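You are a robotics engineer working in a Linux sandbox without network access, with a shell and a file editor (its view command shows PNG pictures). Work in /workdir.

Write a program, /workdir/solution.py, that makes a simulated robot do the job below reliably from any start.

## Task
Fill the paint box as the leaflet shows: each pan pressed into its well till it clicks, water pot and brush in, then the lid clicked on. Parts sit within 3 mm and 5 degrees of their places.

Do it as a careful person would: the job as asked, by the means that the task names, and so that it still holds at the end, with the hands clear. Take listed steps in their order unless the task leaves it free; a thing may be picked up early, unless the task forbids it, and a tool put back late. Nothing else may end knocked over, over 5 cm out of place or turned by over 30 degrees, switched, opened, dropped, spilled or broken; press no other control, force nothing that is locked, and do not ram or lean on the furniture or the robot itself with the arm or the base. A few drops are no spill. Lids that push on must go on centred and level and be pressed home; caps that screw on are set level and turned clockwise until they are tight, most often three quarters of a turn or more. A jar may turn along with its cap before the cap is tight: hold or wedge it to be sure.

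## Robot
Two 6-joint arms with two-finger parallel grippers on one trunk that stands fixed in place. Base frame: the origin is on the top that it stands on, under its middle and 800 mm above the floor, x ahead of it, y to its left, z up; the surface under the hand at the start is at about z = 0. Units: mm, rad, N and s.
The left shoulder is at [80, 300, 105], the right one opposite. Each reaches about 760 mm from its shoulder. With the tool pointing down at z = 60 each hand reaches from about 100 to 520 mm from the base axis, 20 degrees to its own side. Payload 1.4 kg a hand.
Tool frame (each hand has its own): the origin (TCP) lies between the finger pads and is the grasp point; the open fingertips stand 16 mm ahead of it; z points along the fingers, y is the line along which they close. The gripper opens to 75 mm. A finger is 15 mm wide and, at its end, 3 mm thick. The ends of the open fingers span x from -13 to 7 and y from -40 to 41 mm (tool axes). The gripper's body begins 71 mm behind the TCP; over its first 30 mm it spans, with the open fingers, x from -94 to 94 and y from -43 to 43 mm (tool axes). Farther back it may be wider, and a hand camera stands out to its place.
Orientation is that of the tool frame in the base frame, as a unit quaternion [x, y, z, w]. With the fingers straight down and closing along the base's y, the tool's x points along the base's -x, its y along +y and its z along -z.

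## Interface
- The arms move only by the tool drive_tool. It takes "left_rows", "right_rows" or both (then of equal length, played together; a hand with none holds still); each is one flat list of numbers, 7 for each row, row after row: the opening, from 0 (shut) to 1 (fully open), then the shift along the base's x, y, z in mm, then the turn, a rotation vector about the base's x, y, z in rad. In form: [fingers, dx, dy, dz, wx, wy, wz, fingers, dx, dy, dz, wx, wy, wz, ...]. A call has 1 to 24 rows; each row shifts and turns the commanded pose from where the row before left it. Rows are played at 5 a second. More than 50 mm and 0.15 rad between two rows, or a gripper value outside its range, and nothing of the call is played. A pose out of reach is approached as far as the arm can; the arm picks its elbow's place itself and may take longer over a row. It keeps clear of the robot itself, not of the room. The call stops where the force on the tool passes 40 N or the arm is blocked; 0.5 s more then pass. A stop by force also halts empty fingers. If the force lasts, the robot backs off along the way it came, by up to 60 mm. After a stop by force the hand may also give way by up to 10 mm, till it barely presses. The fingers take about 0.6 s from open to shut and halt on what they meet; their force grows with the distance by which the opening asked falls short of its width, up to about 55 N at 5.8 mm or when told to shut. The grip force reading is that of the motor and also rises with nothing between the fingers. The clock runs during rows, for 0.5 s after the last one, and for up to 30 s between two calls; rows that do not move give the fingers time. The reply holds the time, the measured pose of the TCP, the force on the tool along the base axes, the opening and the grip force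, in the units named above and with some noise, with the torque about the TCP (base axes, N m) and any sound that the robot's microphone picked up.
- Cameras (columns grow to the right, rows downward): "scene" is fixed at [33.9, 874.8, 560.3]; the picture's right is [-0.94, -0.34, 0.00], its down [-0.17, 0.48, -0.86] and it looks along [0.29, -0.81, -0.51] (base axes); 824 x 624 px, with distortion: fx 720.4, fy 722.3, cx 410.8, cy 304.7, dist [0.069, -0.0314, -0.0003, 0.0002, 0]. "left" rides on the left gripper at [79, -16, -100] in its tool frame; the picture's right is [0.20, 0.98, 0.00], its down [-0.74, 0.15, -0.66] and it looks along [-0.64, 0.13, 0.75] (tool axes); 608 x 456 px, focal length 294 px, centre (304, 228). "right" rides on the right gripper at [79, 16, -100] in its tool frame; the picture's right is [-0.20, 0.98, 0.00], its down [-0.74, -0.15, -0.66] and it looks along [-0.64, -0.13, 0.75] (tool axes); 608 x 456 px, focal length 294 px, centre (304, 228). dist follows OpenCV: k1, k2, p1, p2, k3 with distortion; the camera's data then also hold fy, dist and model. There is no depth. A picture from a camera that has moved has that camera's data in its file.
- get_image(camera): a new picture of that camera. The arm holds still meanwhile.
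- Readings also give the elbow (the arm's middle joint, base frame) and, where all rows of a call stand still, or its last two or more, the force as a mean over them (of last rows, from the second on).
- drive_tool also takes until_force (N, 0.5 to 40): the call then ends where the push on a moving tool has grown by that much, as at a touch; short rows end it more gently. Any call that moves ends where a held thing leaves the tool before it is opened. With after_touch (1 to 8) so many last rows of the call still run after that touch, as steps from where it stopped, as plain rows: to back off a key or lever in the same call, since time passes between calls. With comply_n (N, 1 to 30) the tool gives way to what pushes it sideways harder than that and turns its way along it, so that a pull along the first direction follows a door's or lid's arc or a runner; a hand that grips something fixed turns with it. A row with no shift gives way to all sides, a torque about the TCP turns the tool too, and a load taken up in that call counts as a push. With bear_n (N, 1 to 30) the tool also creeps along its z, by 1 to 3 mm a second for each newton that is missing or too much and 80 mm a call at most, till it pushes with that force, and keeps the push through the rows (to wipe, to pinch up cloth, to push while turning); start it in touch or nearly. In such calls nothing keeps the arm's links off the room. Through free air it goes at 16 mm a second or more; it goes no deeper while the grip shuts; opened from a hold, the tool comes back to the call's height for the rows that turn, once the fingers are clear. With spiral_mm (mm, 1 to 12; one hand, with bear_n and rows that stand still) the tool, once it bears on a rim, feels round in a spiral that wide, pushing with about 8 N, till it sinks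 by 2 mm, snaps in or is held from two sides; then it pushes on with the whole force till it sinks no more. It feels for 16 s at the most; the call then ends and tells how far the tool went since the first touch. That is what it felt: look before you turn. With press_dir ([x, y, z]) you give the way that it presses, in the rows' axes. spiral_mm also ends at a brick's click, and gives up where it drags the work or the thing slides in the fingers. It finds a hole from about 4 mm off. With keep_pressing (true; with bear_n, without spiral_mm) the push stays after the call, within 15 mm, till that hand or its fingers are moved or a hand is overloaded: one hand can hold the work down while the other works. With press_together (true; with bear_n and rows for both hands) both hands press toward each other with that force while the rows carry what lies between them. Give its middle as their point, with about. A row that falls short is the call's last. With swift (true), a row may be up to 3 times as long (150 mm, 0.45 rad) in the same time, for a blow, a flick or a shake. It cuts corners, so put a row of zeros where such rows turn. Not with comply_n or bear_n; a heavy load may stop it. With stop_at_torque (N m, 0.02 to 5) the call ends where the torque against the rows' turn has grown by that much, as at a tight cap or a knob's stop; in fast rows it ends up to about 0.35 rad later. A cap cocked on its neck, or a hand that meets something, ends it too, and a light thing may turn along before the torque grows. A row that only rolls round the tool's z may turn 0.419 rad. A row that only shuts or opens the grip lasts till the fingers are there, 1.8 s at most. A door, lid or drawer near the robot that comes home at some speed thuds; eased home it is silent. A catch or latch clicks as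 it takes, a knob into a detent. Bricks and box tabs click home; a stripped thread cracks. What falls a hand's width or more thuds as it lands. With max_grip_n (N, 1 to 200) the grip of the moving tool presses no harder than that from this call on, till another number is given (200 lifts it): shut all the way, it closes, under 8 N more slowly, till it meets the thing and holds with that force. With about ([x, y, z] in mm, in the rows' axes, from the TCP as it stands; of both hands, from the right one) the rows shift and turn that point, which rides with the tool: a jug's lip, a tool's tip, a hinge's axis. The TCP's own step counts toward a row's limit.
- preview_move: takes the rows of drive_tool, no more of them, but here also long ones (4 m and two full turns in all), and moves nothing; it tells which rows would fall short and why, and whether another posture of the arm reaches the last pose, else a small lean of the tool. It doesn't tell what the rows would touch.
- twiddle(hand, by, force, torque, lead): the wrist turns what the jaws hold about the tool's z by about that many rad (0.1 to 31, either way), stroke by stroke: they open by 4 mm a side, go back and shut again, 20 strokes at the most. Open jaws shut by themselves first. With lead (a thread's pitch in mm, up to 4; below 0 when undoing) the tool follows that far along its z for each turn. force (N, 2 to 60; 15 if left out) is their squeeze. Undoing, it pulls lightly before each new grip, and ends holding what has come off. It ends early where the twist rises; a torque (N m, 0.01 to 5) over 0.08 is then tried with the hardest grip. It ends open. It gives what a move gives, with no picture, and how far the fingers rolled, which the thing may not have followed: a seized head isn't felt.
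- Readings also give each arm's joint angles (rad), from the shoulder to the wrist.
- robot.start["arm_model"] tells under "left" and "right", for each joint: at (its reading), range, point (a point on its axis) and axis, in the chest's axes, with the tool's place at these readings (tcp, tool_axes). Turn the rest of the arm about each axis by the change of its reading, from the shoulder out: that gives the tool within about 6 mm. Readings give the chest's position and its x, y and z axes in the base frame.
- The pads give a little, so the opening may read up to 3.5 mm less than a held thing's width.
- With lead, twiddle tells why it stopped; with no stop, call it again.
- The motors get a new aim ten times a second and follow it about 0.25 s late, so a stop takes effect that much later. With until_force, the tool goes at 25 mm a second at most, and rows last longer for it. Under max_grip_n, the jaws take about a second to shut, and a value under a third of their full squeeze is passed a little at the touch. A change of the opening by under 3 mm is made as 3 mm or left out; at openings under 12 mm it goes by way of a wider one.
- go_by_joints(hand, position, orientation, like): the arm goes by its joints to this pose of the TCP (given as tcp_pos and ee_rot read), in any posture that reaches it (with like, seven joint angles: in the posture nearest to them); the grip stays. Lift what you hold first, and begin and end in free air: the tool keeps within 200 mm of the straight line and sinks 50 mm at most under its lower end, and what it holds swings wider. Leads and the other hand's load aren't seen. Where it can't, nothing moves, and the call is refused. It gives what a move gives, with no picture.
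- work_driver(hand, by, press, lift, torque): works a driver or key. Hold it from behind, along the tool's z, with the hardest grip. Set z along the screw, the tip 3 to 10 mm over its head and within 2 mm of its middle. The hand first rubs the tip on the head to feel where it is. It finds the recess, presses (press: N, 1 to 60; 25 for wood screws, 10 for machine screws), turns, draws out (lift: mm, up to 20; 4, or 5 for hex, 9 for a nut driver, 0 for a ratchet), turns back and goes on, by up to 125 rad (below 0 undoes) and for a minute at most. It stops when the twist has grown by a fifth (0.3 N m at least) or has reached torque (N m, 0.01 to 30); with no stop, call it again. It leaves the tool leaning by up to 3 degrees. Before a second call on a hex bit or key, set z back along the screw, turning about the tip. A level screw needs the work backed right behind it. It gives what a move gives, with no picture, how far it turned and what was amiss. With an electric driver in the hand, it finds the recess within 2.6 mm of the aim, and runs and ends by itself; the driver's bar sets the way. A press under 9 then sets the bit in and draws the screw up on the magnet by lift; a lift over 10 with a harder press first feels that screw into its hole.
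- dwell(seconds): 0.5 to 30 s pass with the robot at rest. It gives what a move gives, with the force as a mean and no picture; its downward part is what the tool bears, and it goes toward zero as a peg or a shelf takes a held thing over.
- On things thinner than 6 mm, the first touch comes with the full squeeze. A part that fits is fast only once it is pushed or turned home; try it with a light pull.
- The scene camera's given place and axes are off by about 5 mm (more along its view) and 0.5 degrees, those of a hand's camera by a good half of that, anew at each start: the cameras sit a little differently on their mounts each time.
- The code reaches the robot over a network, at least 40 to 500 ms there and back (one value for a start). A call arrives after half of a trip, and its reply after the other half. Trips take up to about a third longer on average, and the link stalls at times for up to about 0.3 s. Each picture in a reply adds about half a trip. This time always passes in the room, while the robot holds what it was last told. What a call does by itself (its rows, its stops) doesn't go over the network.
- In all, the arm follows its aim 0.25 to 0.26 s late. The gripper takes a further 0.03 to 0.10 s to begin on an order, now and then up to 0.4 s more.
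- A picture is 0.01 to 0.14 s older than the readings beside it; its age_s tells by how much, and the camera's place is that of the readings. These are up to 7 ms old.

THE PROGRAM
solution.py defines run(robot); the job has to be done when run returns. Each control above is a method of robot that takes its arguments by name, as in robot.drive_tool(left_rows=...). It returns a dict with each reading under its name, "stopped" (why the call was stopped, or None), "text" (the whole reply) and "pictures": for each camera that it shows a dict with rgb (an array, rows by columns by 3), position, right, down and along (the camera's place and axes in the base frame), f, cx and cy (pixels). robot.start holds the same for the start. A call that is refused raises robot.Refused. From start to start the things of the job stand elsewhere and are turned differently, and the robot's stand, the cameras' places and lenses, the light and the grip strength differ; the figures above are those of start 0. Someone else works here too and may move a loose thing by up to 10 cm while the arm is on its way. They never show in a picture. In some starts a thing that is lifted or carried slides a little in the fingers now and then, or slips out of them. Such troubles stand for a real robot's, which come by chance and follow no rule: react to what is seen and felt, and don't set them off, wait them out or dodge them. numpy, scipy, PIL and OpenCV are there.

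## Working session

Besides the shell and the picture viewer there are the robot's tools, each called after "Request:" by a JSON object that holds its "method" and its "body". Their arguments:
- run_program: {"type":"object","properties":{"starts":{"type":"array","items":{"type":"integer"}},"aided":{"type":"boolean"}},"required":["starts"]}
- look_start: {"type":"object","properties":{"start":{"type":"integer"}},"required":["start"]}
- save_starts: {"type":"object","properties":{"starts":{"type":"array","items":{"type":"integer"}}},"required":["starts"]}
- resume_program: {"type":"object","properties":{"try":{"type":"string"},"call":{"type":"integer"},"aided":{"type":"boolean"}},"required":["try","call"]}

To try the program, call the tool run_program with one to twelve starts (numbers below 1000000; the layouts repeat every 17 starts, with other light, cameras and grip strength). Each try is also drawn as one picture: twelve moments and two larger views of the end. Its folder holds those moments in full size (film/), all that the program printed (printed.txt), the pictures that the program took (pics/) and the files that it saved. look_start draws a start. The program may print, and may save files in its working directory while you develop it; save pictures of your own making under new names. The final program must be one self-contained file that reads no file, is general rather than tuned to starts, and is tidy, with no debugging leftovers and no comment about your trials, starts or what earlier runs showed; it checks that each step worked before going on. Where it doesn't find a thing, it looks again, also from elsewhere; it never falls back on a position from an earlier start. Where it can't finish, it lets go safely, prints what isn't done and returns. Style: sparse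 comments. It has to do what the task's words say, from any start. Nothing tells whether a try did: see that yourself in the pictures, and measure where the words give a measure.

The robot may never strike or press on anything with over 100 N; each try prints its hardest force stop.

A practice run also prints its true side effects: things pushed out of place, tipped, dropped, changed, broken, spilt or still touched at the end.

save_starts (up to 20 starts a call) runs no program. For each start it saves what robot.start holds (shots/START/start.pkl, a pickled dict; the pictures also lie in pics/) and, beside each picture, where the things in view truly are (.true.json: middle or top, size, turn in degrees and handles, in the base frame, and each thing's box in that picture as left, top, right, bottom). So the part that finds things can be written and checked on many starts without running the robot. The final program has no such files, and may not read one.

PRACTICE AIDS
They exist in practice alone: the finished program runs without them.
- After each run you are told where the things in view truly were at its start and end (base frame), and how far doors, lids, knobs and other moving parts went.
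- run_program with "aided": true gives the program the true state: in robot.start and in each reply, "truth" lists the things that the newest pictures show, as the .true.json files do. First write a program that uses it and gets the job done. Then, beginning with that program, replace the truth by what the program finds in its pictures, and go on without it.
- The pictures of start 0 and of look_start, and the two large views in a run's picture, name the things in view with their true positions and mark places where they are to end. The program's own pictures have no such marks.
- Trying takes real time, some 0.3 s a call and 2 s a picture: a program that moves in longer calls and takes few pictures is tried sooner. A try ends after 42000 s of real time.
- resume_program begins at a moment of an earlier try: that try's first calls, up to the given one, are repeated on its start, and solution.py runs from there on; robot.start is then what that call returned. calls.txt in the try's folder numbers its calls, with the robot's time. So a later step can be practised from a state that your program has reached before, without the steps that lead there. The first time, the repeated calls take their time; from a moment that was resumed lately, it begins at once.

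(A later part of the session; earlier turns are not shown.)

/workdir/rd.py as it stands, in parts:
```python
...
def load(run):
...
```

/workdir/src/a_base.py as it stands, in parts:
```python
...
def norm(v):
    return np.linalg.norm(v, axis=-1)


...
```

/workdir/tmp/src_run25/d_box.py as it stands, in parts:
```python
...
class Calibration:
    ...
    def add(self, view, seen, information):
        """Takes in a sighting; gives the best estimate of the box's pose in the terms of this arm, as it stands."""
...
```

```bash
cd /workdir && for s in 111 43 60 94 128 162; do echo "== $s"; grep -v -E "^\[[0-9]+ [0-9]+s\] +(yellow|red|pink|purple|blue|green|brown|water|brush|lid|box )" runs/028_start$s/trace.txt | awk '/picked gap/{print;exit}{print}' | cut -c1-175; done
```

```text
== 111
[14 20s] survey left
[27 43s] survey right
[42 84s]   orange pan [ 321.7 -230.1   16.2] h97 l30 [0.33, 0.42, 0.28] true [134.0, 253.0, 11.0] h-14.0 l90
[46 116s]   notice [('[ 307.6 -232.8   25.9] h124 l33', 0.25, 25)]
[48 121s]   notice [('[ 295.8 -219.9   16.6] h4 l18', 0.31, 22)]
[50 128s]   notice [('[ 295.1 -246.6   15.6] h22 l0', 0.26, 16)]
[52 134s]   notice []
[54 138s]   notice [('[ 303.9 -219.8   27.9] h143 l0', 0.28, 19)]
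[69 174s] survey left
[84 214s] survey right
[86 225s]   notice []
[88 230s]   notice [('[ 308.5 -236.7   14.1] h76 l15', 0.28, 20), ('[380.5 -74.8  16.5] h-9 l165', 0.37, 10)]
[90 235s]   notice [('[ 301.2 -221.    13.2] h161 l0', 0.24, 14)]
[92 242s]   notice [('[ 299.2 -248.6   14.3] h14 l24', 0.23, 18)]
[94 248s]   notice []
[96 253s]   notice [('[ 304.9 -218.6   25. ] h143 l0', 0.26, 18)]
[111 287s] survey left
[125 324s] survey right
[129 340s]   notice [('[128.1 260.4  12.4] h61 l91', 0.85, 52)]
[129 340s] FOUND orange pan [128.1 260.4  12.4] h61 l91 0.85 true [134.0, 253.0, 11.0] h-14.0 l90
[129 340s] plan left g 85 w 32 pitch 120 picklean 29 put [371.2 166.9  19.8] h90 l90 7.2s
[131 352s]   notice [('[126.2 257.2  22. ] h-124 l86', 0.79, 51)]
[135 360s]  picked gap 32.1 hold-nominal [0.  0.  0.6 0.  0.  0. ]
== 43
[14 22s] survey left
[27 46s] survey right
[42 90s]   orange pan [ 324.9 -271.2   21.7] h47 l49 [0.25, 0.44, 0.35, 0.34] true [134.0, 253.0, 11.0] h-14.0 l90
[46 117s]   notice [('[ 295.1 -241.    10.5] h79 l0', 0.27, 27)]
[49 126s]   notice [('[ 293.7 -217.7   20. ] h1 l0', 0.26, 15)]
[51 133s]   notice [('[ 290.2 -245.2   -6.6] h55 l0', 0.25, 16)]
[54 143s]   notice [('[ 305.3 -222.8   28.6] h132 l28', 0.25, 22)]
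[56 147s]   notice []
[72 187s] survey left
[87 228s] survey right
[90 239s]   notice [('[378.4 -90.8  19.6] h-178 l171', 0.32, 19), ('[ 307.2 -243.4   26.1] h63 l0', 0.23, 19)]
[92 246s]   notice [('[ 307.2 -239.    12.7] h79 l0', 0.25, 15)]
[94 251s]   notice [('[ 303.7 -224.5   15.9] h140 l17', 0.28, 19)]
[97 261s]   notice [('[ 295.9 -249.7   14. ] h21 l0', 0.27, 16)]
[99 266s]   notice [('[373.8 -86.9  24.1] h-166 l168', 0.31, 19)]
[101 273s]   notice []
[117 311s] survey left
[131 348s] survey right
[134 361s]   notice []
[134 361s]   !! find the orange pan was not found
[134 361s]  > recover
[149 396s] survey left
[164 437s] survey right
[166 445s]   notice [('[ 306.  -234.1   30.3] h109 l37', 0.27, 24), ('[ 311.2 -231.    20.1] h101 l6', 0.25, 19)]
[168 450s]   notice []
[170 457s]   notice [('[ 295.8 -249.2   13.9] h22 l0', 0.24, 15)]
[172 462s]   notice []
[174 469s]   notice [('[ 303.1 -219.5   27.8] h143 l0', 0.29, 20)]
[189 506s] survey left
[203 540s] survey right
[207 555s]   notice [('[130.2 260.9  12.8] h84 l90', 0.91, 52)]
[207 555s] FOUND orange pan [130.2 260.9  12.8] h84 l90 0.91 true [134.0, 253.0, 11.0] h-14.0 l90
[207 555s] plan left g 85 w 32 pitch 120 picklean 30 put [364.   96.4  19.8] h-135 l90 6.6s
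[208 564s]  > recover
[213 575s]   notice [('[128.7 259.5  13.4] h72 l91', 0.96, 53)]
[213 575s] FOUND orange pan [128.7 259.5  13.4] h72 l91 0.96 true [134.0, 253.0, 11.0] h-14.0 l90
[213 575s] plan left g 85 w 32 pitch 120 picklean 30 put [209.1 231.   19.8] h-90 l90 6.9s
[215 586s]   notice [('[128.1 259.9  10.9] h-101 l90', 0.79, 51)]
[219 593s]  picked gap 33.1 hold-nominal [-0.3  0.   0.5  0.   0.   0. ]
== 60
[14 21s] survey left
[27 44s] survey right
[42 86s]   orange pan [ 328.1 -277.6   15.7] h34 l37 [0.32, 0.43, 0.42, 0.3] true [134.0, 253.0, 11.0] h-14.0 l90
[46 111s]   notice []
[48 116s]   notice [('[ 293.1 -215.6   12.5] h-0 l0', 0.32, 16)]
[50 123s]   notice []
[52 129s]   notice []
[54 136s]   notice []
[70 174s] survey left
[85 212s] survey right
[88 224s]   notice [('[ 294.7 -249.8   14.3] h62 l0', 0.24, 22)]
[90 229s]   notice [('[ 304.1 -230.9   12.6] h106 l0', 0.27, 17)]
[92 234s]   notice [('[ 295.9 -220.    18.3] h-0 l0', 0.23, 17)]
[95 243s]   notice []
[98 252s]   notice []
[100 257s]   notice []
[115 290s] survey left
[129 325s] survey right
[133 340s]   notice []
[133 340s]   !! find the orange pan was not found
[133 340s]  > recover
[138 351s]   notice [('[ 305.6 -240.1   15.3] h81 l0', 0.24, 19)]
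[140 356s]   notice [('[ 292.8 -223.7   14.7] h16 l0', 0.26, 20)]
[142 363s]   notice []
[144 368s]   notice [('[ 302.4 -239.    18.8] h77 l14', 0.25, 25)]
[146 374s]   notice [('[ 300.1 -218.5   27.4] h-1 l22', 0.31, 26)]
[159 406s] survey left
[174 447s] survey right
[176 455s]   notice []
[178 460s]   notice [('[ 306.4 -232.7   14.7] h99 l0', 0.28, 16)]
[180 466s]   notice [('[ 297.9 -222.2   19.3] h166 l0', 0.25, 17)]
[183 476s]   notice [('[ 296.  -249.    17.1] h66 l31', 0.28, 20)]
[186 485s]   notice [('[ 302.6 -218.8   29.4] h164 l32', 0.32, 27)]
[188 489s]   notice [('[ 300.7 -220.1   23.7] h168 l16', 0.27, 24)]
[203 526s] survey left
[216 557s] survey right
[220 572s]   notice [('[130.7 260.7  12.5] h77 l90', 0.98, 53)]
[220 572s] FOUND orange pan [130.7 260.7  12.5] h77 l90 0.98 true [134.0, 253.0, 11.0] h-14.0 l90
[220 572s] plan left g 85 w 32 pitch 120 picklean 30 put [184.5 161.5  19.8] h180 l90 7.1s
[222 586s]   notice [('[128.7 261.5   7.2] h-80 l92', 0.78, 51)]
[228 596s]  picked gap 32.9 hold-nominal [1.6 0.  0.8 0.  0.  0. ]
== 94
[14 25s] survey left
[27 53s] survey right
[42 101s]   orange pan [ 322.  -229.6   17.6] h85 l33 [0.41, 0.39] true [134.0, 253.0, 11.0] h-14.0 l90
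[46 128s]   notice [('[ 251.2 -366.5   14. ] h-129 l94', 0.24, 19), ('[ 308.1 -236.8   21. ] h74 l20', 0.31, 26)]
[48 134s]   notice [('[ 297.9 -222.    16.1] h-1 l13', 0.3, 20)]
[50 142s]   notice [('[ 296.6 -248.7   14.7] h20 l0', 0.24, 15)]
[52 148s]   notice []
[54 154s]   notice []
[69 195s] survey left
[84 240s] survey right
[89 259s]   notice [('[129.8 259.6  12.5] h86 l90', 0.95, 48)]
[89 259s] FOUND orange pan [129.8 259.6  12.5] h86 l90 0.95 true [134.0, 253.0, 11.0] h-14.0 l90
[89 259s] plan left g 85 w 32 pitch 120 picklean 30 put [374.1  96.7  19.8] h-135 l90 6.7s
[91 273s]   notice [('[127.3 260.4  14.9] h138 l85', 0.75, 47)]
[96 284s]  picked gap 32.5 hold-nominal [1. 0. 0. 0. 0. 0.]
== 128
[14 20s] survey left
[27 44s] survey right
[42 85s]   orange pan [ 329.  -274.    19.2] h-162 l68 [0.36, 0.28, 0.28] true [134.0, 253.0, 11.0] h-14.0 l90
[46 110s]   notice [('[ 294.3 -240.5   10.8] h64 l0', 0.23, 24)]
[49 119s]   notice [('[ 294.7 -214.8   15.4] h-2 l14', 0.36, 18)]
[51 125s]   notice [('[ 303.2 -243.6   27.6] h44 l0', 0.25, 18)]
[53 130s]   notice []
[55 135s]   notice [('[ 300.8 -216.3   25.9] h168 l31', 0.26, 22)]
[70 171s] survey left
[85 209s] survey right
[88 223s]   notice []
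[90 229s]   notice [('[ 310.2 -234.1   12.1] h84 l0', 0.27, 14)]
[92 234s]   notice [('[ 304.8 -221.7   10.6] h140 l0', 0.23, 14)]
[94 240s]   notice [('[ 302.8 -244.7   18.4] h36 l0', 0.3, 16)]
[96 245s]   notice [('[ 302.5 -230.2   18.7] h101 l12', 0.29, 22)]
[98 250s]   notice [('[ 301.6 -219.7   29.7] h170 l33', 0.24, 22)]
[113 285s] survey left
[127 320s] survey right
[132 338s]   notice [('[129.2 260.1  12.4] h79 l90', 0.91, 49)]
[132 338s] FOUND orange pan [129.2 260.1  12.4] h79 l90 0.91 true [134.0, 253.0, 11.0] h-14.0 l90
[132 338s] plan left g 85 w 32 pitch 120 picklean 30 put [373.9 165.8  19.8] h90 l90 7.2s
[134 352s]   notice [('[127.7 260.5   9.3] h-103 l89', 0.77, 49)]
[139 361s]  picked gap 32.1 hold-nominal [1.5 0.  1.2 0.  0.  0. ]
== 162
[14 25s] survey left
[27 53s] survey right
[42 101s]   orange pan [ 328.  -275.1   16.2] h29 l42 [0.42, 0.35, 0.22, 0.27] true [134.0, 253.0, 11.0] h-14.0 l90
[46 131s]   notice []
[48 137s]   notice [('[ 293.3 -214.5   10.5] h0 l0', 0.33, 16)]
[50 145s]   notice [('[ 290.2 -240.5    6.8] h118 l35', 0.28, 23)]
[52 152s]   notice []
[54 159s]   notice [('[ 301.5 -220.7   27. ] h145 l24', 0.29, 24)]
[69 201s] survey left
[84 245s] survey right
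[87 261s]   notice []
[89 268s]   notice [('[ 307.5 -239.    13.5] h78 l0', 0.3, 18)]
[91 273s]   notice []
[94 284s]   notice [('[ 298.1 -249.1   15.1] h16 l21', 0.34, 22)]
[96 290s]   notice []
[98 297s]   notice [('[ 298.  -219.9   30. ] h164 l0', 0.32, 21)]
[113 337s] survey left
[127 378s] survey right
[132 399s]   notice []
[132 399s]   !! find the orange pan was not found
[132 399s]  > recover
[138 414s]   notice [('[ 307.3 -237.2   16.2] h80 l0', 0.27, 19)]
[140 421s]   notice [('[ 295.4 -219.6   11. ] h1 l14', 0.28, 22)]
[142 428s]   notice [('[ 293.2 -248.    16.6] h-5 l21', 0.3, 23)]
[144 435s]   notice [('[ 309.6 -210.2   19.3] h165 l0', 0.24, 19)]
[146 440s]   notice [('[ 299.8 -219.5   25.6] h3 l32', 0.28, 25)]
[159 477s] survey left
[174 523s] survey right
[181 549s]   notice [('[119.7 356.1  15.5] h-75 l90', 0.88, 55)]
[197 593s] survey left
[211 632s] survey right
[214 645s]   notice [('[ 301.  -247.3   25.6] h20 l28', 0.35, 24)]
[214 645s]   !! find the orange pan was not found
[214 645s]  > recover
[216 650s] CUT OFF
[216 650s] end cpu 95 pics 85
```

```bash
cd /workdir && cat > t61.py <<'E'
"""things that jumped while no hand was near"""
import pickle,numpy as np,glob,sys
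n=0
for run in sorted(glob.glob('runs/0[12][0-9]_*')):
    try:f=open(run+'/log.pkl','rb')
    except FileNotFoundError:continue
    first={};i=0;out=[];touched=set();picks=0
    while True:
        try:nm,k,r=pickle.load(f)
        except Exception:break
        if 'max_grip_n' in k:picks+=1
        for t in r.get('truth') or []:
            if not any(w in t['name'] for w in('paint pan','paint box lid','short mop','little water','porcelain paint')) or t['name'] in touched:continue
            c=np.array(t['centre']);d=np.linalg.norm(c-first.setdefault(t['name'],c))
            if d>25 and abs(c[2]-first[t['name']][2])<10:out.append(f"{i} picks {picks} {t['name']} {first[t['name']]}->{c} tilt {t.get('tilt')}");first[t['name']]=c
        if 'left_tcp_pos' in r:
            for name,c in first.items():
                if min(np.linalg.norm(c-r[s+'_tcp_pos']) for s in('left','right'))<(22 if 'lid' not in name else 30):touched.add(name)
        i+=1
    if i>60 and first:
        n+=1
        if out:print(run[5:],out[:2])
print(n)
E
python t61.py | cut -c1-220
```

```text
012_start17 ['71 picks 0 little water pot [197. 218.  20.]->[151. 134.  14.] tilt 0']
012_start23 ['61 picks 0 blue paint pan [361. 365.  12.]->[314. 403.   8.] tilt 0']
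012_start32 ['45 picks 0 yellow paint pan [365. 311.   8.]->[408. 381.   8.] tilt 0']
014_start0 ['41 picks 0 red paint pan [355. 240.  17.]->[300. 251.  17.] tilt 0']
014_start12 ['316 picks 7 pink paint pan [345. 103.  17.]->[303. 104.  24.] tilt 3', '348 picks 8 pink paint pan [303. 104.  24.]->[319. -83.  32.] tilt 8']
014_start16 ['79 picks 1 green paint pan [360. 116.  17.]->[264. 136.  17.] tilt 0']
015_start16 ['183 picks 1 red paint pan [324. 177.  17.]->[259. 163.  17.] tilt 0']
016_start0 ['456 picks 4 red paint pan [355. 240.  17.]->[308. 191.  17.] tilt 0']
016_start12 ['243 picks 1 blue paint pan [363. 154.  17.]->[422. 218.  17.] tilt 0']
016_start15 ['42 picks 0 little water pot [291. 188.  23.]->[258. 124.  23.] tilt 0']
017_start1 ['280 picks 10 brown paint pan [469. 156.  16.]->[232. 119.  17.] tilt 1']
017_start6 ['126 picks 4 red paint pan [475. 262.  14.]->[225. 187.  19.] tilt 14']
017_start9 ['43 picks 0 yellow paint pan [310. 149.  17.]->[277.  94.  17.] tilt 0', '281 picks 7 purple paint pan [146.  88.  14.]->[317. 111.  18.] tilt 5']
018_start11 ['70 picks 1 orange paint pan [282. 115.  17.]->[363.  98.  17.] tilt 0', '298 picks 10 little water pot [215. 163.  23.]->[254. 117.  23.] tilt 1']
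019_start65 ['225 picks 7 purple paint pan [198. 220.  14.]->[142. 236.   8.] tilt 0']
019_start67 ['130 picks 3 pink paint pan [370. 304.   8.]->[315. 328.   8.] tilt 0']
020_start69 ['290 picks 10 brown paint pan [469. 156.  16.]->[240. 119.  18.] tilt 3']
020_start70 ['69 picks 1 little water pot [238. 165.  23.]->[284. 146.  23.] tilt 0']
020_start73 ['43 picks 0 pink paint pan [345.   3.  17.]->[420.  62.  17.] tilt 0']
020_start74 ['82 picks 1 orange paint pan [284. 357.  15.]->[246. 435.   8.] tilt 0', '129 picks 3 red paint pan [475. 262.  14.]->[389. 189.  19.] tilt 15']
020_start77 ['91 picks 2 orange paint pan [134. 253.  11.]->[120. 322.  11.] tilt 90']
024_start100 ['42 picks 0 brown paint pan [420. 103.  17.]->[344. 127.  17.] tilt 0', '289 picks 9 brown paint pan [344. 127.  17.]->[414. 155.  18.] tilt 2']
025_start103 ['394 picks 14 brown paint pan [469. 156.  16.]->[233. 123.  18.] tilt 2']
025_start104 ['80 picks 2 purple paint pan [224. 227.  17.]->[321. 241.  17.] tilt 0']
025_start111 ['454 picks 7 blue paint pan [426. 145.  12.]->[348.  82.  19.] tilt 4']
025_start133 ['159 picks 6 green paint pan [345. 159.  17.]->[365. 102.  17.] tilt 0']
026_start103 ['302 picks 10 brown paint pan [469. 156.  16.]->[234. 117.  18.] tilt 2']
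026_start111 ['79 picks 1 pink paint pan [273. 202.  17.]->[191. 173.  17.] tilt 0']
026_start115 ['42 picks 0 red paint pan [342. 216.  17.]->[338. 162.  17.] tilt 0']
026_start145 ['43 picks 0 yellow paint pan [310. 149.  17.]->[256. 163.  17.] tilt 0']
027_start102 ['42 picks 0 red paint pan [355. 240.  17.]->[265. 259.  17.] tilt 0', '83 picks 2 orange paint pan [193. 331.  12.]->[343. 213.  17.] tilt 180']
028_start162 ['130 picks 0 orange paint pan [134. 253.  11.]->[130. 346.  11.] tilt 90']
83
```

```bash
cd /workdir && ls && cat mk.sh && wc -l src/*.py && cat src/f_bench.py
```

```text
__pycache__
boxfit0.py
calls.py
data.py
dev.py
devhooks.py
devlog.py
drophook.py
ed.py
exp1.py
exp2.py
exp3.py
exp4.py
exp5.py
exp6.py
exp7.py
exp8.py
exp9.py
geo.py
grab.py
kin.py
kin_only.py
layouts.py
mk.sh
moves.py
orangehook.py
pics
pics.py
rd.py
runs
shots
solution.py
src
st.py
start0
t1.py
t10.py
t11.py
t12.py
t13.py
t14.py
t15.py
t16.py
t17.py
t18.py
t19.py
t2.py
t20.py
t21.py
t22.py
t23.py
t24.py
t25.py
t26.py
t27.py
t28.py
t29.py
t3.py
t30.py
t31.py
t32.py
t33.py
t34.py
t35.py
t36.py
t37.py
t38.py
t39.py
t4.py
t40.py
t41.py
t42.py
t43.py
t44.py
t45.py
t46.py
t47.py
t48.py
t49.py
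t5.py
t50.py
t51.py
t52.py
t53.py
t54.py
t55.py
t56.py
t57.py
t58.py
t59.py
t6.py
t60.py
t61.py
t7.py
t8.py
t9.py
tmp
tools_montage.py
tr.sh
tr2.sh
#!/bin/bash
cd /workdir
if [ "$1" = final ]; then cat src/*.py > solution.py; else cat src/*.py devhooks.py $1 > solution.py; fi
python -m py_compile solution.py
  131 src/a_base.py
  263 src/b_arm.py
  133 src/c_view.py
  196 src/d_box.py
  381 src/e_things.py
  280 src/f_bench.py
  381 src/g_job.py
 1765 total
CELL = 5.0
FLOOR = apply(pose((350, 0, 0)), plan_grid(400, 700, CELL))
BOARD_HALF = np.array([130.0, 300.0])
SPARE = 14.0  # how much wider than a thing the fingers open to take it
SURVEY = ((400, 300), (400, 460), (240, 440), (220, 270), (230, 80), (400, 110))


def map_value(image, X):
    i = np.clip(np.round((X[..., :2] - FLOOR[0, 0, :2]) / CELL).astype(int), 0, np.array(image.shape) - 1)
    return image[i[..., 0], i[..., 1]]


def depths(taken):
    """How far each place of the map lies within a patch; a patch's sides count as steeper than its front."""
    taken = cv2.morphologyEx(taken.astype(np.uint8), cv2.MORPH_OPEN, np.ones((3, 3)))
    taken = cv2.morphologyEx(taken, cv2.MORPH_CLOSE, np.ones((5, 5)))
    return distance_transform_edt(taken, (CELL, 2.5 * CELL)) * (FLOOR[..., 0] > 140)


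def worth(sighting):
    return sighting.mark * np.interp(norm(sighting.T[:3, 3] - sighting.eye), (200, 350), (1, 0.7))


class Bench:
    """What is known of the bench and the things on it, and the moves that keep clear of them."""

    def __init__(self, robot):
        self.arms = [Arm(robot, "left"), Arm(robot, "right")]
        self.things = [Pan(colour) for colour in WELLS] + [Pot(), Brush(), Lid()]
        self.busy = self.calibration = self.board = None
        self.wood, self.seen, self.depths, self.hills = np.zeros((4,) + FLOOR.shape[:2])
        self.random = np.random.default_rng(0)

    @property
    def box(self):
        return self.calibration.box

    def leads(self, thing):
        """A thing's sightings, the best first, less those deep in something else, such as its picture on the leaflet."""
        real = [s for s in thing.leads if map_value(self.depths, s.T[:3, 3]) < thing.half[0] + 30]
        return sorted(real, key=worth, reverse=True)

    def where(self, thing):
        return self.box @ thing.seat if thing.seated else next((s.T for s in self.leads(thing)), None)

    def loose(self):
        return [thing for thing in self.things if not thing.seated and all(arm.load is not thing for arm in self.arms)]

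    def on_box(self, point, margin=0.0):
        return (abs(apply(inv(self.box), point)[:2]) < BOX_HALF + margin).all()

    def spare(self, T):
        return SPARE / (1 + self.on_box(T[:3, 3]))

    def even(self, point, reach):
        """Whether a thing of that size has nothing there to lie askew on."""
        if self.board is None or self.on_box(point, reach + 10):
            return False
        return abs(box_distance(apply(inv(self.board), point)[:2], BOARD_HALF)) > reach + 15

    def room(self, X, skip=None, box_top=0.0):
        """How far points stay from the things, the box and whatever else stands on the bench."""
        hill = map_value(self.hills, X)
        room = np.where(hill > 0, 0.5 * (X[..., 2] - hill), 99.0)
        if self.calibration:
            room = np.minimum(room, box_distance(apply(inv(self.box), X) - (box_top - 20) * EZ, (62.5, 105, 20)))
        for thing in self.things:
            T = self.where(thing)
            if thing is not skip and T is not None:
                room = np.minimum(room, thing.room(apply(inv(T), X)))
        return room

    def clearance(self, arm, poses):
        """The room of the hand and its load at each pose."""
        P = hand_points(max(arm.gap, 75 * arm.grip))
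        if arm.load:
            P = np.vstack([P, apply(arm.hold, arm.load.shell())])
        X = apply_all(poses, P)
        return np.minimum(self.room(X), X[..., 2] - BOARD_TOP).min(-1)

    def travel(self, arm, goal):
        """Takes a hand to a pose by the lowest way that keeps clear, with the other hand out of its way."""
        if self.busy not in (None, arm):
            self.park(self.busy)
        self.busy = arm
        q, room = arm.solve(goal)
        if room < -0.01:
            raise Trouble(f"the {arm.side} hand cannot reach")
        heights = (0, 75, 90, 105, 120, 140) if self.calibration else (110,)
        routes = [arm.route(q, height) for height in heights]
        rooms = np.array([np.minimum(self.clearance(arm, arm.fk(route + arm.bias)), 2 * arm.elbow_room(route) + 4).min()
                          for route in routes])
        arm.follow(routes[np.argmax(rooms > min(22, rooms.max() - 1))], 3)

    def park(self, arm):
        self.travel(arm, pose((280, 420 * arm.sign, 150)) @ turn(EY, -12) @ turn(EZ, 20 * arm.sign) @ DOWN)
        self.busy = None

    def nearest(self, point):
        return min(self.arms, key=lambda arm: norm(point[:2] - arm.points[0, :2]) - 60 * (arm is self.busy))

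    def see(self, arm, point, distance, twist=0.0):
        """A picture with the fingers pointing at a place from that far away, as upright as they can and past the shoulder."""
        arm.grip = arm.grip if arm.load else 1.0
        F = arm.outward(np.asarray(point, float))
        options = np.array([drawn_back(F @ pose(beyond * EX) @ turn(EY, -a) @ turn(EZ, twist + more_twist) @ DOWN, distance + more)
                            for beyond, more in ((0, 0), (0, 25), (45, 10), (0, 60), (80, 30)) for more_twist in (0, 50, -50, 95, -95)
                            for a in sorted(range(-24, 49, 6), key=abs)])
        q, room = arm.solve(options)
        sight = np.linspace(F[:3, 3], (options @ arm.mount)[:, :3, 3], 8, axis=1)
        good = np.min([room / 0.04, self.clearance(arm, options) / 15, (arm.from_upper_arm(q, sight).min(1) - 45) / 20], 0)
        if good.max() < 0.3:
            raise Trouble(f"the {arm.side} hand cannot get a view")
        self.travel(arm, options[np.argmax(np.minimum(good, 1))])
        return arm.look()

    def survey(self, arm, jitter=0.0):
        views = []
        for x, y in SURVEY + self.random.uniform(-1, 1, (len(SURVEY), 2)) * jitter:
            views.append(self.see(arm, (x, y * arm.sign, 10), 130, self.random.uniform(-2, 2) * jitter))
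        return views

    def explore(self):
        """Looks over the bench, finds the box, and learns from it how each arm and camera truly stand."""
        for arm in self.arms:
            arm.sync()
        views = []
        for jitter in (0, 25, 40):
            views += [view for arm in self.arms for view in self.survey(arm, jitter)]
            edges, box = max((search_box(view) for view in views), key=lambda found: found[0])
            if edges > 150:
                break
        else:
            raise Trouble("the paint box was not found")
        self.calibration = Calibration(self.arms, flat((*box[:2, 3], BOX_TOP), heading(box)))
        for arm in self.arms[::-1]:
            views += self.calibrate(arm, [view for view in views if view.arm is arm])
        for view in views:
            self.notice(view.arm.view(view.picture, view.q, view.gap))

    def calibrate(self, arm, earlier):
        views = []
        for more in (0, 20, -20):
            views += [self.see(arm, self.box[:3, 3] + (0, y * arm.sign, 0), distance, twist * arm.sign + more)
                      for y, distance, twist in ((0, 110, 0), (30, 75, 55), (-20, 80, -45))]
            mount = mount_from_tips(arm, earlier + views)
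            arm.mount = arm.mount if mount is None else mount
            good = []
            for view in views[-3:]:
                view = arm.view(view.picture, view.q, view.gap)
                if self.sight_box(view, wide=True) is not None:
                    good.append(view)
            if len(good) > 1 and (mount is not None or more < 0):
                arm.white = box_white(good, self.box)
                return views
        raise Trouble(f"the {arm.side} camera cannot make out the paint box")

    def sight_box(self, view, wide=False, also=None):
        """The box's pose as this picture shows it, or None."""
        filled = [thing for thing in self.things if thing.seated or thing is also]
        for spread in (50,) if wide else (0, 20, 110):
            guess = match_box(view, self.box, spread, range(-9, 10, 3), (0.93, 1, 1.07)) if spread else self.box
            T, edges, share, information = fit_box(view, guess, filled)
            if edges > 45 and share > 0.6:
                return self.calibration.add(view, T, information)
        return None

    def find_box(self, arm):
        """Looks for the box again from higher up, all round its last place."""
        filled = [thing for thing in self.things if thing.seated]
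        for dx, dy in ((0, 0), (0, 70), (0, -70), (60, 0), (-50, 0)):
            with contextlib.suppress(Trouble):
                view = self.see(arm, self.box[:3, 3] + (dx, dy, 0), 110)
                for part in arm.load.parts if arm.load else ():
                    view.hide(apply(arm.tool @ arm.hold, part.hull), 4)
                edges, T = search_box(view, filled)
                if edges > 100:
                    return self.calibration.add(view, T, fit_box(view, T, filled)[3])
        raise Lost("the paint box was not found")

    def notice(self, view, wanted=None):
        """Takes in what a picture shows of the loose things and of the bench."""
        seated = [(self.where(thing), thing.hull) for thing in self.things if thing.seated]
        outlines = [view.project(apply(T, hull)) for T, hull in seated]
        for thing in self.loose():
            found = []
            for uv in thing.blobs(view):
                over = thing.half[2] < 10 and any(depth_in(outline, uv[None]) > 0 for outline in outlines)
                if over and not (thing is wanted and thing.dropped):
                    continue
                ground = BOX_TOP + 8 * over if self.on_box(view.hit(uv, BOX_TOP + thing.height)) else BOARD_TOP
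                even = self.even(view.hit(uv, ground + thing.height), norm(thing.half[:2]))
                s = thing.sight(view, uv, ground, 8 if thing is wanted else 2, even)
                if s.mark > 0.22 and not (over and any(apart(T, s.T)[0] < 14 for T, _ in seated)):
                    found.append(s)
            if thing is wanted and not any(s.mark > 0.6 for s in found):
                found += [thing.fit(view, old.T, Prior(old.T, 6, 4)) for old in thing.leads]
            found = [s for s in found if s.mark > 0.22]
            kept = [old._replace(mark=old.mark * self.standing(thing, old, view, found, thing is wanted)) for old in thing.leads]
            thing.leads = found + [old for old in kept if old.mark > 0.22]
        self.chart(view)

    @staticmethod
    def standing(thing, old, view, found, sought):
        """How much of an earlier sighting's worth is left after this picture."""
        p = old.T[:3, 3]
        if any(norm(s.T[:3, 3] - p) < 25 and worth(s) > 0.8 * worth(old) or s.mark > max(0.7, old.mark - 0.15) for s in found):
            return 0.0
        if norm(p - view.eye) < 260 and view.shows(view.project(apply(old.T, thing.parts[0].hull)), 12).mean() > 0.7:
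            return 0.0 if sought else 0.7
        return 1.0

    def chart(self, view):
        """Where the bare bench is not to be seen, something is taken to stand, as steep as a propped-up card."""
        distance = norm(FLOOR - view.eye)
        shown = view.shows(view.project(FLOOR)) & ((FLOOR - view.eye) @ view.T[:3, 2] > 30)
        weight = shown * view.eye[2] / distance * (200 / distance) ** 2
        fade = 1 - 0.2 * np.minimum(weight, 1)
        self.wood = self.wood * fade + weight * view.sample(view.paint("wood"), FLOOR)
        self.seen = self.seen * fade + weight
        covered = np.where(self.seen > 0.01, 1 - 2 * self.wood / np.maximum(self.seen, 0.01), 0).astype(np.float32)
        self.board = match_board(covered, self.box)
        taken = (covered > 0.1) & (box_distance(apply(inv(self.board), FLOOR)[..., :2], BOARD_HALF) > 8)
        self.depths = depths(taken)
        for thing in self.things:
            for s in self.leads(thing)[:1]:
                if s.mark > 0.35:
                    taken &= thing.room(apply(inv(s.T), FLOOR + s.T[2, 3] * EZ)) > 12
        self.hills = np.clip(1.9 * (depths(taken) - CELL), 0, 260)

    def find(self, thing):
        """Gets a close, clear view of a thing, and gives its pose."""
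        point, doubts = None, []
        for n in range(12):
            if n % 6 == 5 or not self.leads(thing) and point is None:
                for arm in self.arms:
                    for view in self.survey(arm, 30):
                        self.notice(view)
            leads = [(worth(s) * 0.7 ** sum(norm(s.T[:3, 3] - p) < 30 for p in doubts), apply(s.T, thing.aim))
                     for s in self.leads(thing)]
            value, best = max(leads, key=lambda lead: lead[0], default=(0, None))
            lost = value < 0.3 and point is not None and n % 6 < 3
            point = point if lost or best is None else best
            if point is None:
                continue
            with contextlib.suppress(Trouble):
                view = self.see(self.nearest(point), point, thing.distance + 60 * lost, (0, 60, -60)[n % 3])
                self.notice(view, thing)
                s = next((s for s in self.leads(thing) if s.eye is view.eye), None)
                if s and s.mark > max(0.56 - 0.025 * n, 0.36) and norm(apply(s.T, thing.aim) - point) < 45 and not lost:
                    thing.leads = [s]
                    return s.T
            doubts.append(point)
        raise Lost(f"the {thing.name} was not found")

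    def free_spots(self, thing, count=6):
        """Places on the board with room for a thing, near to both arms."""
        reach = norm(thing.half[:2])
        P = apply(self.board, plan_grid(*np.maximum(BOARD_HALF - 8 - 0.8 * reach, 1), 10)).reshape(-1, 3)
        room = self.room(P + (BOARD_TOP + 8) * EZ, thing) - reach
        cost = np.max([norm(P[:, :2] - arm.points[0, :2]) for arm in self.arms], 0) - 3 * np.minimum(room, 40)
        cost = np.where(room > 10, cost + self.random.uniform(0, 30, len(P)), np.inf)
        spots = []
        while len(spots) < count and cost.min() < np.inf:
            spots.append(P[cost.argmin()])
            cost[norm(P - spots[-1]) < 65] = np.inf
        return spots


def match_board(covered, box):
    """The pose of the board under the box, from a map of where the bench is covered."""
    best = (-np.inf,)
    for a in heading(box) + np.arange(-3, 4):
        d = box_distance(apply(turn(EZ, -a), plan_grid(330, 330, CELL))[..., :2], BOARD_HALF)
        score = cv2.filter2D(covered, -1, np.where(abs(d) < 20, -np.sign(d), 0).astype(np.float32), borderType=cv2.BORDER_CONSTANT)
        score[norm(FLOOR[..., :2] - box[:2, 3]) > 180] = -np.inf
        best = max(best, (score.max(), a, score.argmax()))
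    return flat(FLOOR.reshape(-1, 3)[best[2]], best[1])
```

```bash
cd /workdir && cat src/g_job.py
```

```text
FORCES = (8, 14, 20, 25, 29, 33)


class Planner:
    """Chooses the hand and the grasp, and a place to put a thing down between where no grasp serves both ends."""

    def __init__(self, bench, thing):
        self.bench, self.thing = bench, thing

    def rate(self, poses, spare, lift, box_top=0.0, tilt=38, least=0.025, wanted=None):
        """Costs of each arm and grasp for the thing at each pose, with the fingers that much wider than it."""
        thing = self.thing
        tools = np.asarray(poses)[:, None] @ thing.grasps
        costs = np.full((2,) + tools.shape[:2], np.inf)
        leaning = 180 - lean(tools)
        i, g = np.nonzero((leaning < tilt) & (True if wanted is None else wanted))
        if not len(i):
            return costs
        widths = np.round([thing.width(k) for k in range(len(thing.grasps))])[g]
        floor = np.minimum([thing.bottom(T) for T in poses], BOARD_TOP)[i]
        clear = np.zeros(len(i))
        for width in set(widths):
            P = hand_points(width + spare, width)
            for k in np.array_split(np.flatnonzero(widths == width), 1 + len(i) // 500):
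                X = apply_all(tools[i[k], g[k]], P)
                lowest = floor[k, None] - 2 + (BOARD_TOP + 4 - floor[k, None]) * ramp(-P[:, 2], 0, 30)
                clear[k] = np.minimum(self.bench.room(X, thing, box_top), X[..., 2] - lowest).min(-1)
        i, g, clear = i[clear > 0.5], g[clear > 0.5], clear[clear > 0.5]
        for a, arm in enumerate(self.bench.arms if len(i) else ()):
            room = arm.solve(tools[i, g])[1]
            for other in (raised(tools[i, g], lift), drawn_back(tools[i, g], 0.8 * lift)):
                if (room > least).any():
                    room[room > least] = np.minimum(room[room > least], arm.solve(other[room > least])[1] + 0.02)
            reach = norm(tools[i, g, :2, 3] - arm.points[0, :2])
            cost = ((leaning[i, g] / 30) ** 2 + 2 * ramp(-clear, -9, 0) ** 2 + 1.5 * ramp(-room, -0.12, -0.02) ** 2
                    + 10 * ramp(-room, -0.025, 0) + 6 * ramp(reach, 400, 490))
            costs[a, i, g] = np.where(room > least, cost, np.inf)
        return costs

    def seat_costs(self):
        thing = self.thing
        poses = self.bench.box @ thing.entering(0, *thing.steps[-1][:3]) @ thing.seats
        return self.rate(poses, 5, thing.depth + 0.5 * thing.lift, -7, 26) + (180 - lean(poses[:, None] @ thing.grasps)) / 25

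    def plan(self, T):
        """The arm, the grasp, and either a seat in the box or a pose in which to put the thing down."""
        thing = self.thing
        take = self.rate([T], self.bench.spare(T), thing.lift, tilt=50, least=-0.01)[:, 0] + thing.failures
        seats = self.seat_costs()
        total = take[:, None] + seats + 8 * (lean(T) > 6)  # picked up askew, it sits in the fingers as one cannot quite tell
        if total.min() < 3.5:
            a, s, g = np.unravel_index(total.argmin(), total.shape)
            return self.bench.arms[a], g, thing.seats[s], None
        for attitudes in (thing.rests[:1], thing.rests):
            cost, a, g, release = self.detour(take, seats.min(1), attitudes)
            if cost + 2 < total.min():
                return self.bench.arms[a], g, None, release
            if total.min() < np.inf:
                a, s, g = np.unravel_index(total.argmin(), total.shape)
                return self.bench.arms[a], g, thing.seats[s], None
        raise Lost("no way to take it was found")

    def detour(self, take, seat, attitudes):
        """The best first step of a way to the seat that puts the thing down up to three times."""
        thing = self.thing
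        rests, releases, owner, extra = [], [], [], []
        for spot, yaw, R in itertools.product(self.bench.free_spots(thing), range(0, 360, 45), attitudes):
            upright = lean(R) < 1
            tips = (0,) if len(thing.rests) == 1 else (0, 16, -16, 30, -30) if upright else (0, 16, -16)
            for axis, tip in [(EX, 0)] + list(itertools.product((EX, EY), tips[1:])):
                T = flat(spot, yaw) @ turn(axis, tip) @ R
                releases.append(raised(T, BOARD_TOP - thing.bottom(T)))
                owner.append(len(rests))
                extra.append(abs(tip) / 12 + (not upright))
            T = flat(spot, yaw) @ R
            rests.append(raised(T, BOARD_TOP - thing.bottom(T)))
        if not rests:
            return np.inf, 0, 0, None
        rounds = 2 * (len(attitudes) > 1)
        retake = self.rate(rests, SPARE, thing.lift, wanted=None if rounds else np.isfinite(seat).any(0))
        leave = self.rate(releases, 10, 20, wanted=None if rounds else np.isfinite(take).any(0)) + np.array(extra)[:, None]
        value = (retake + seat[:, None]).min((0, 2))
        for _ in range(rounds):
            onward = (leave + value[owner, None]).min(1) + 3
            value = np.minimum(value, (retake + onward[:, None]).min((0, 2)))
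        total = take[:, None] + leave + value[owner, None]
        a, r, g = np.unravel_index(total.argmin(), total.shape)
        return total.min(), a, g, releases[r]


class Job:
    def __init__(self, robot):
        self.bench = Bench(robot)

    def fill(self):
        """Puts everything in, coming back to what would not go at first, and then the lid on."""
        *contents, lid = self.bench.things
        self.bench.explore()
        for _ in range(3):
            for thing in contents:
                self.stow(thing)
            self.review(contents)
            if all(thing.seated for thing in contents):
                self.stow(lid)
            if lid.seated:
                break

    def stow(self, thing):
        """Brings one thing to its place, starting afresh from a look at it whenever a step has not worked."""
        misses = 0
        for _ in range(10):
            if thing.seated or misses == 2:
                break
            try:
                self.advance(thing)
            except Trouble as trouble:
                print(f"{thing.name}: {trouble}")
                self.recover()
                misses += isinstance(trouble, Lost)

    def review(self, things):
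        """Looks whether these things are still in the box."""
        bench = self.bench
        arm = bench.nearest(bench.box[:3, 3])
        with contextlib.suppress(Trouble):
            view = bench.see(arm, bench.box[:3, 3], 90)
            box = bench.sight_box(view)
            if box is None:
                bench.find_box(arm)
            for thing in things:
                if thing.seated and (box is None or thing.painted(view, box @ thing.seat) < 0.3):
                    thing.seated = self.in_place(arm, thing)

    def advance(self, thing):
        bench = self.bench
        T = bench.find(thing)
        if norm(T[:3, 3] - (bench.box @ thing.seat)[:3, 3]) < 12:
            self.finish(bench.busy, thing)
            if thing.seated:
                return
        for _ in range(3):
            arm, g, seat, release = Planner(bench, thing).plan(T)
            thing.failures[bench.arms.index(arm), g] += 0.7
            before, T = T, self.approach(arm, thing, T, g)
            if (apart(before, T) < 12).all() and lean(T @ thing.grasps[g]) > min(lean(before @ thing.grasps[g]) - 3, 155):
                break
        else:
            raise Trouble("it does not lie as it seemed to")
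        self.pick(arm, thing, T, g)
        if seat is None:
            self.put_down(arm, release)
        else:
            self.insert(arm, seat)
            self.finish(arm, thing)

    def approach(self, arm, thing, T, g):
        """Goes to just short of a grasp, and gives the thing's pose as seen from there."""
        arm.grip = (thing.width(g) + self.bench.spare(T)) / 75
        self.bench.travel(arm, drawn_back(T @ thing.grasps[g], 0.8 * thing.lift))
        view = arm.look()
        self.bench.notice(view, thing)
        same = thing.fit(view, T, Prior(T, (4, 4, 1.5), 0.3 + 2.5 * np.array([lean(T) > 2, lean(T) > 2, 1])), shaded=True)
        others = [s._replace(T=thing.like(s.T, T)) for s in thing.leads
                  if s.eye is view.eye and s.mark > 0.6 and s.edges > 1.2 * same.edges]
        best = max(others + [same], key=lambda s: s.edges)
        if best.mark < 0.4 or thing.painted(view, best.T) < 0.25:
            raise Trouble("it is not where it was")
        thing.leads = [best]
        return best.T

    def pick(self, arm, thing, T, g):
        grasp, F = thing.grasps[g], arm.outward(T[:3, 3])
        goals = np.array([F @ flat(shift * EX, skew) @ inv(F) @ T @ grasp for shift, skew in thing.leeway])
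        goal = goals[np.argmax(np.minimum(arm.solve(goals)[1], 0.045) - 0.002 * np.arange(len(goals)))]
        arm.place(drawn_back(goal, 16), 10, 2.5, 2)
        arm.place(goal, 6)
        hold = inv(arm.tool) @ T
        arm.fingers(0, thing.squeeze)
        arm.load, arm.touched, arm.origin = thing, thing, T
        arm.width, arm.slack, thing.clicked = thing.width(g), 0.4 if lean(T) < 2 else 2.0, False
        arm.hold = arm.grasped = pose((hold[0, 3], 0, hold[2, 3]), grasp[:3, :3].T)
        self.check_grip(arm)
        arm.rise(thing.lift)
        self.check_grip(arm)
        thing.leads = []

    def check_grip(self, arm):
        if not -5 < arm.gap - arm.width < 2.5:
            raise Trouble("the fingers do not hold it as they should")

    def view_load(self, arm):
        """Measures how the thing sits in the fingers, where it may have slid. Gives the picture."""
        self.check_grip(arm)
        thing, view, tool = arm.load, arm.look(), arm.tool

        def fit(hold, shift=(1.5, 0.6, 1.2), pitch=arm.slack, sunk=thing.faint):
            T = tool @ hold
            return thing.fit(view, T, Prior(T, shift, (0.7, pitch, 1.5), tool[:3, :3]), sunk, True)

        def credit(s):
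            return s.edges / (1 + apart(s.T, tool @ arm.grasped)[1] / 16)

        best = fit(arm.grasped)
        slides = itertools.product((-5, -2.5, 0, 2.5, 5), (0, 4, 8), thing.gives) if best.mark < 0.75 else ()
        slid = max((fit(pose((x, 0, 12 + z)) @ turn(EY, pitch) @ pose((0, 0, -12)) @ arm.grasped, (3, 0.6, 2.5), 0.4 + 0.2 * abs(pitch))
                    for x, z, pitch in slides), key=credit, default=best)
        if credit(slid) > 1.25 * credit(best) and slid.mark > best.mark + 0.12:
            best, arm.grasped = slid, inv(tool) @ slid.T
        if best.mark < 0.2:
            raise Trouble("it cannot be made out in the fingers")
        best = fit(arm.grasped, sunk=-np.inf)
        arm.hold = inv(tool) @ best.T
        for part in thing.parts:
            view.hide(apply(best.T, part.hull), 4)
        return view

    def let_go(self, arm, spare=12):
        thing, T = arm.load, arm.tool @ arm.hold
        arm.load = None
        arm.fingers(arm.width + spare)
        thing.leads = [Sighting(T, 0.5, 0.0, T[:3, 3])]
        arm.move(drawn_back(arm.tool, 14), 7, 0)
        arm.rise(thing.lift)

    def put_down(self, arm, release):
        bench, thing = self.bench, arm.load
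        bench.travel(arm, raised(release @ inv(arm.hold), 20))
        bench.notice(self.view_load(arm))
        if bench.room(apply(release, thing.shell())).min() < 3:
            raise Trouble("its new place is taken")
        arm.move(raised(release, 0.5) @ inv(arm.hold), 5)
        self.let_go(arm)

    def insert(self, arm, seat):
        """Puts the load into its place; where that has not worked, lifts it and tries again, a little deeper."""
        thing, tried = arm.load, []
        while not self.enter(arm, seat, tried):
            if len(tried) == 3:
                raise Trouble("it does not go in")
            arm.rise(thing.depth + 14)
        if thing.clicks:
            arm.press((arm.tool @ arm.hold)[:3, 3], FORCES[:3])
        self.let_go(arm, 5)

    def enter(self, arm, seat, tried):
        """Sets one corner in with a margin, draws it against the walls and lowers the rest. Tells whether it sank."""
        bench, thing = self.bench, arm.load
        box, entries, steps = bench.box, thing.entries(), np.array(thing.steps, float)

        def on_way(k, *step):
            return box @ thing.entering(k, *step) @ seat @ inv(arm.hold)

        def merit(k):
            poses = np.array([on_way(k, steps[0, 0], height, 1) for height in (steps[1, 1], thing.lift)])
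            room = bench.room(apply_all(poses, hand_points(arm.gap)), box_top=-3).min()
            return min(arm.solve(poses)[1].min() * 100, 8) + min(room, 6) - 1.5 * tried.count(k) + bench.random.uniform(0, 0.5)

        k = max(range(len(entries)), key=merit)
        steps[1:-1, 1] -= 1.5 * len(tried)
        tried.append(k)
        for _ in range(3):
            bench.travel(arm, on_way(k, steps[0, 0], thing.lift, 1))
            before, box = box, bench.sight_box(self.view_load(arm))
            box = bench.find_box(arm) if box is None else box
            if apart(box, before)[0] < 10:
                break
        arm.place(on_way(k, steps[0, 0], thing.depth + 6, 1), 8, 1.5, 2)
        before, box = box, bench.sight_box(self.view_load(arm))
        if box is None or apart(box, before)[0] > 8:
            raise Trouble("the box is not where it was")
        arm.place(on_way(k, *steps[0, :3]), 2)
        rows = np.vstack([np.linspace(a, b, int(b[5]) + 1)[1:] for a, b in zip(steps, steps[1:])])
        corner, way, _ = entries[k]
        way = (box @ thing.seat)[:3, :3] @ unit(way)
        swings = turns(EZ, thing.stir * (-1) ** (np.arange(len(rows)) // 2))[:, :3, :3] @ way
        arm.glide([on_way(k, *row[:3]) for row in rows], swings * rows[:, 3:4] - EZ * rows[:, 4:5],
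                  apply(box @ thing.seat, corner * np.c_[rows[:, [2, 2]], np.ones(len(rows))]))
        bench.calibration.loosen()
        self.check_grip(arm)
        miss = offset(on_way(k, *steps[-1, :3]), arm.tool)
        return thing.clicked or miss[2] < (3.2 if thing.clicks else 4.5) and norm(miss[:2]) < 8

    def misfit(self, thing, view):
        """The shift and turn by which a thing seems to be off its place in the box, or None where it is not seen there."""
        box = self.bench.sight_box(view, also=thing)
        if box is None:
            return None
        seat = box @ thing.seat
        guesses = [seat] + [seat @ L for L in leanings(6, 4) * (len(thing.gives) > 3)]
        s = max((thing.fit(view, T, Prior(T, *thing.play, seat[:3, :3]), thing.depth - thing.half[2] + 0.5, True)
                 for T in guesses), key=lambda s: s.edges * (1.1 if lean(s.T) < 3 else 1))
        if s.mark < 0.35 or thing.painted(view, s.T) < 0.3:
            return None
        return offset(np.eye(4), inv(seat) @ thing.like(s.T, seat))

    def in_place(self, arm, thing):
        """Looks at a thing's place from up to three sides; after a click, one rough look is enough."""
        def off(miss):
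            return (np.r_[abs(miss[:3]), np.degrees(norm(miss[3:]))] / thing.allowed).max() / (1 + thing.clicked)

        found = []
        for twist in (-40, 40, 0):
            point = apply(self.bench.box @ thing.seat, thing.aim)
            miss = self.misfit(thing, self.bench.see(arm, point, thing.distance, twist))
            found += [] if miss is None else [miss]
            if sum(off(miss) < 1.4 for miss in found) > (not thing.clicked) and off(np.median(found, 0)) < 1:
                return True
        return False

    def finish(self, arm, thing):
        """Checks that a thing is in its place, and presses it home with the fingertips if it has not clicked."""
        asides = [-4, 4, 0]
        while self.in_place(arm, thing):
            if thing.clicked or not thing.clicks:
                thing.seated, thing.leads = True, []
            if thing.seated or not asides:
                break
            self.push_home(arm, thing, asides.pop())

    def push_home(self, arm, thing, aside):
        """Presses on a thing's top with the nearly shut fingers, so far along it from its middle."""
        bench = self.bench
        top = bench.box @ thing.seat @ pose((0, aside, thing.hull[:, 2].max()))
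        options = products(turns(EZ, range(0, 360, 90)), turns(EY, (-28, -20, -15, 0, 8, 16))) @ DOWN
        tips = apply_all(options, FINGER[[0, 2]])
        options[:, :3, 3] = -tips[np.arange(len(tips)), tips[..., 2].argmin(1)]
        cost = ((180 - lean(options)) / 30) ** 2 + abs(options[:, 1, 1])
        options = top @ options
        goal = options[np.argmin(cost + 9 * ramp(-arm.solve(raised(options, 20))[1], -0.06, 0.02))]
        arm.grip, arm.touched = 0.1, thing
        bench.travel(arm, raised(goal, 20))
        arm.place(raised(goal, 5))
        arm.move(goal, 3)
        arm.press(top[:3, 3], FORCES)
        arm.rise(25)
        bench.calibration.loosen()

    def recover(self):
        """Frees the hand at work and puts down what it holds."""
        bench, arm = self.bench, self.bench.busy
        if arm is None:
            return
        below = np.r_[arm.tool[:2, 3], BOX_TOP]
        with contextlib.suppress(Trouble):
            arm.rise(20)
        arm.sync()
        if arm.load and arm.gap < 4:
            arm.load.leads, arm.load.dropped = [Sighting(pose(below), 0.45, 0.0, below)], True
            arm.load = None
        if arm.load:
            self.set_aside(arm)

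    def set_aside(self, arm):
        bench, thing = self.bench, arm.load
        T = arm.tool @ arm.hold
        releases = [flat(spot, yaw) @ R for spot in bench.free_spots(thing, 12) for yaw in range(0, 360, 30)
                    for R in (np.eye(4), pose(R=T[:3, :3]))]
        options = raised(np.array([raised(R, BOARD_TOP - thing.bottom(R)) for R in releases] + [arm.origin]), 1) @ inv(arm.hold)
        good = np.minimum(arm.solve(raised(options, 20))[1] / 0.04, bench.clearance(arm, raised(options, 12)) / 8)
        goal = options[np.argmax(np.minimum(good, 1) - ramp(180 - lean(options), 30, 50))]
        with contextlib.suppress(Trouble):
            bench.travel(arm, raised(goal, 20))
            arm.move(goal, 5)
        with contextlib.suppress(Trouble):
            self.let_go(arm)


def run(robot):
    job = Job(robot)
    bench = job.bench
    try:
        job.fill()
    except Trouble as trouble:
        print(trouble)
        job.recover()
    with contextlib.suppress(Trouble):
        if bench.busy:
            bench.busy.grip = 1.0
            bench.park(bench.busy)
    left = [thing.name for thing in bench.things if not thing.seated]
    print("Not done: " + ", ".join(left) if left else "The paint box is filled and shut.")
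```

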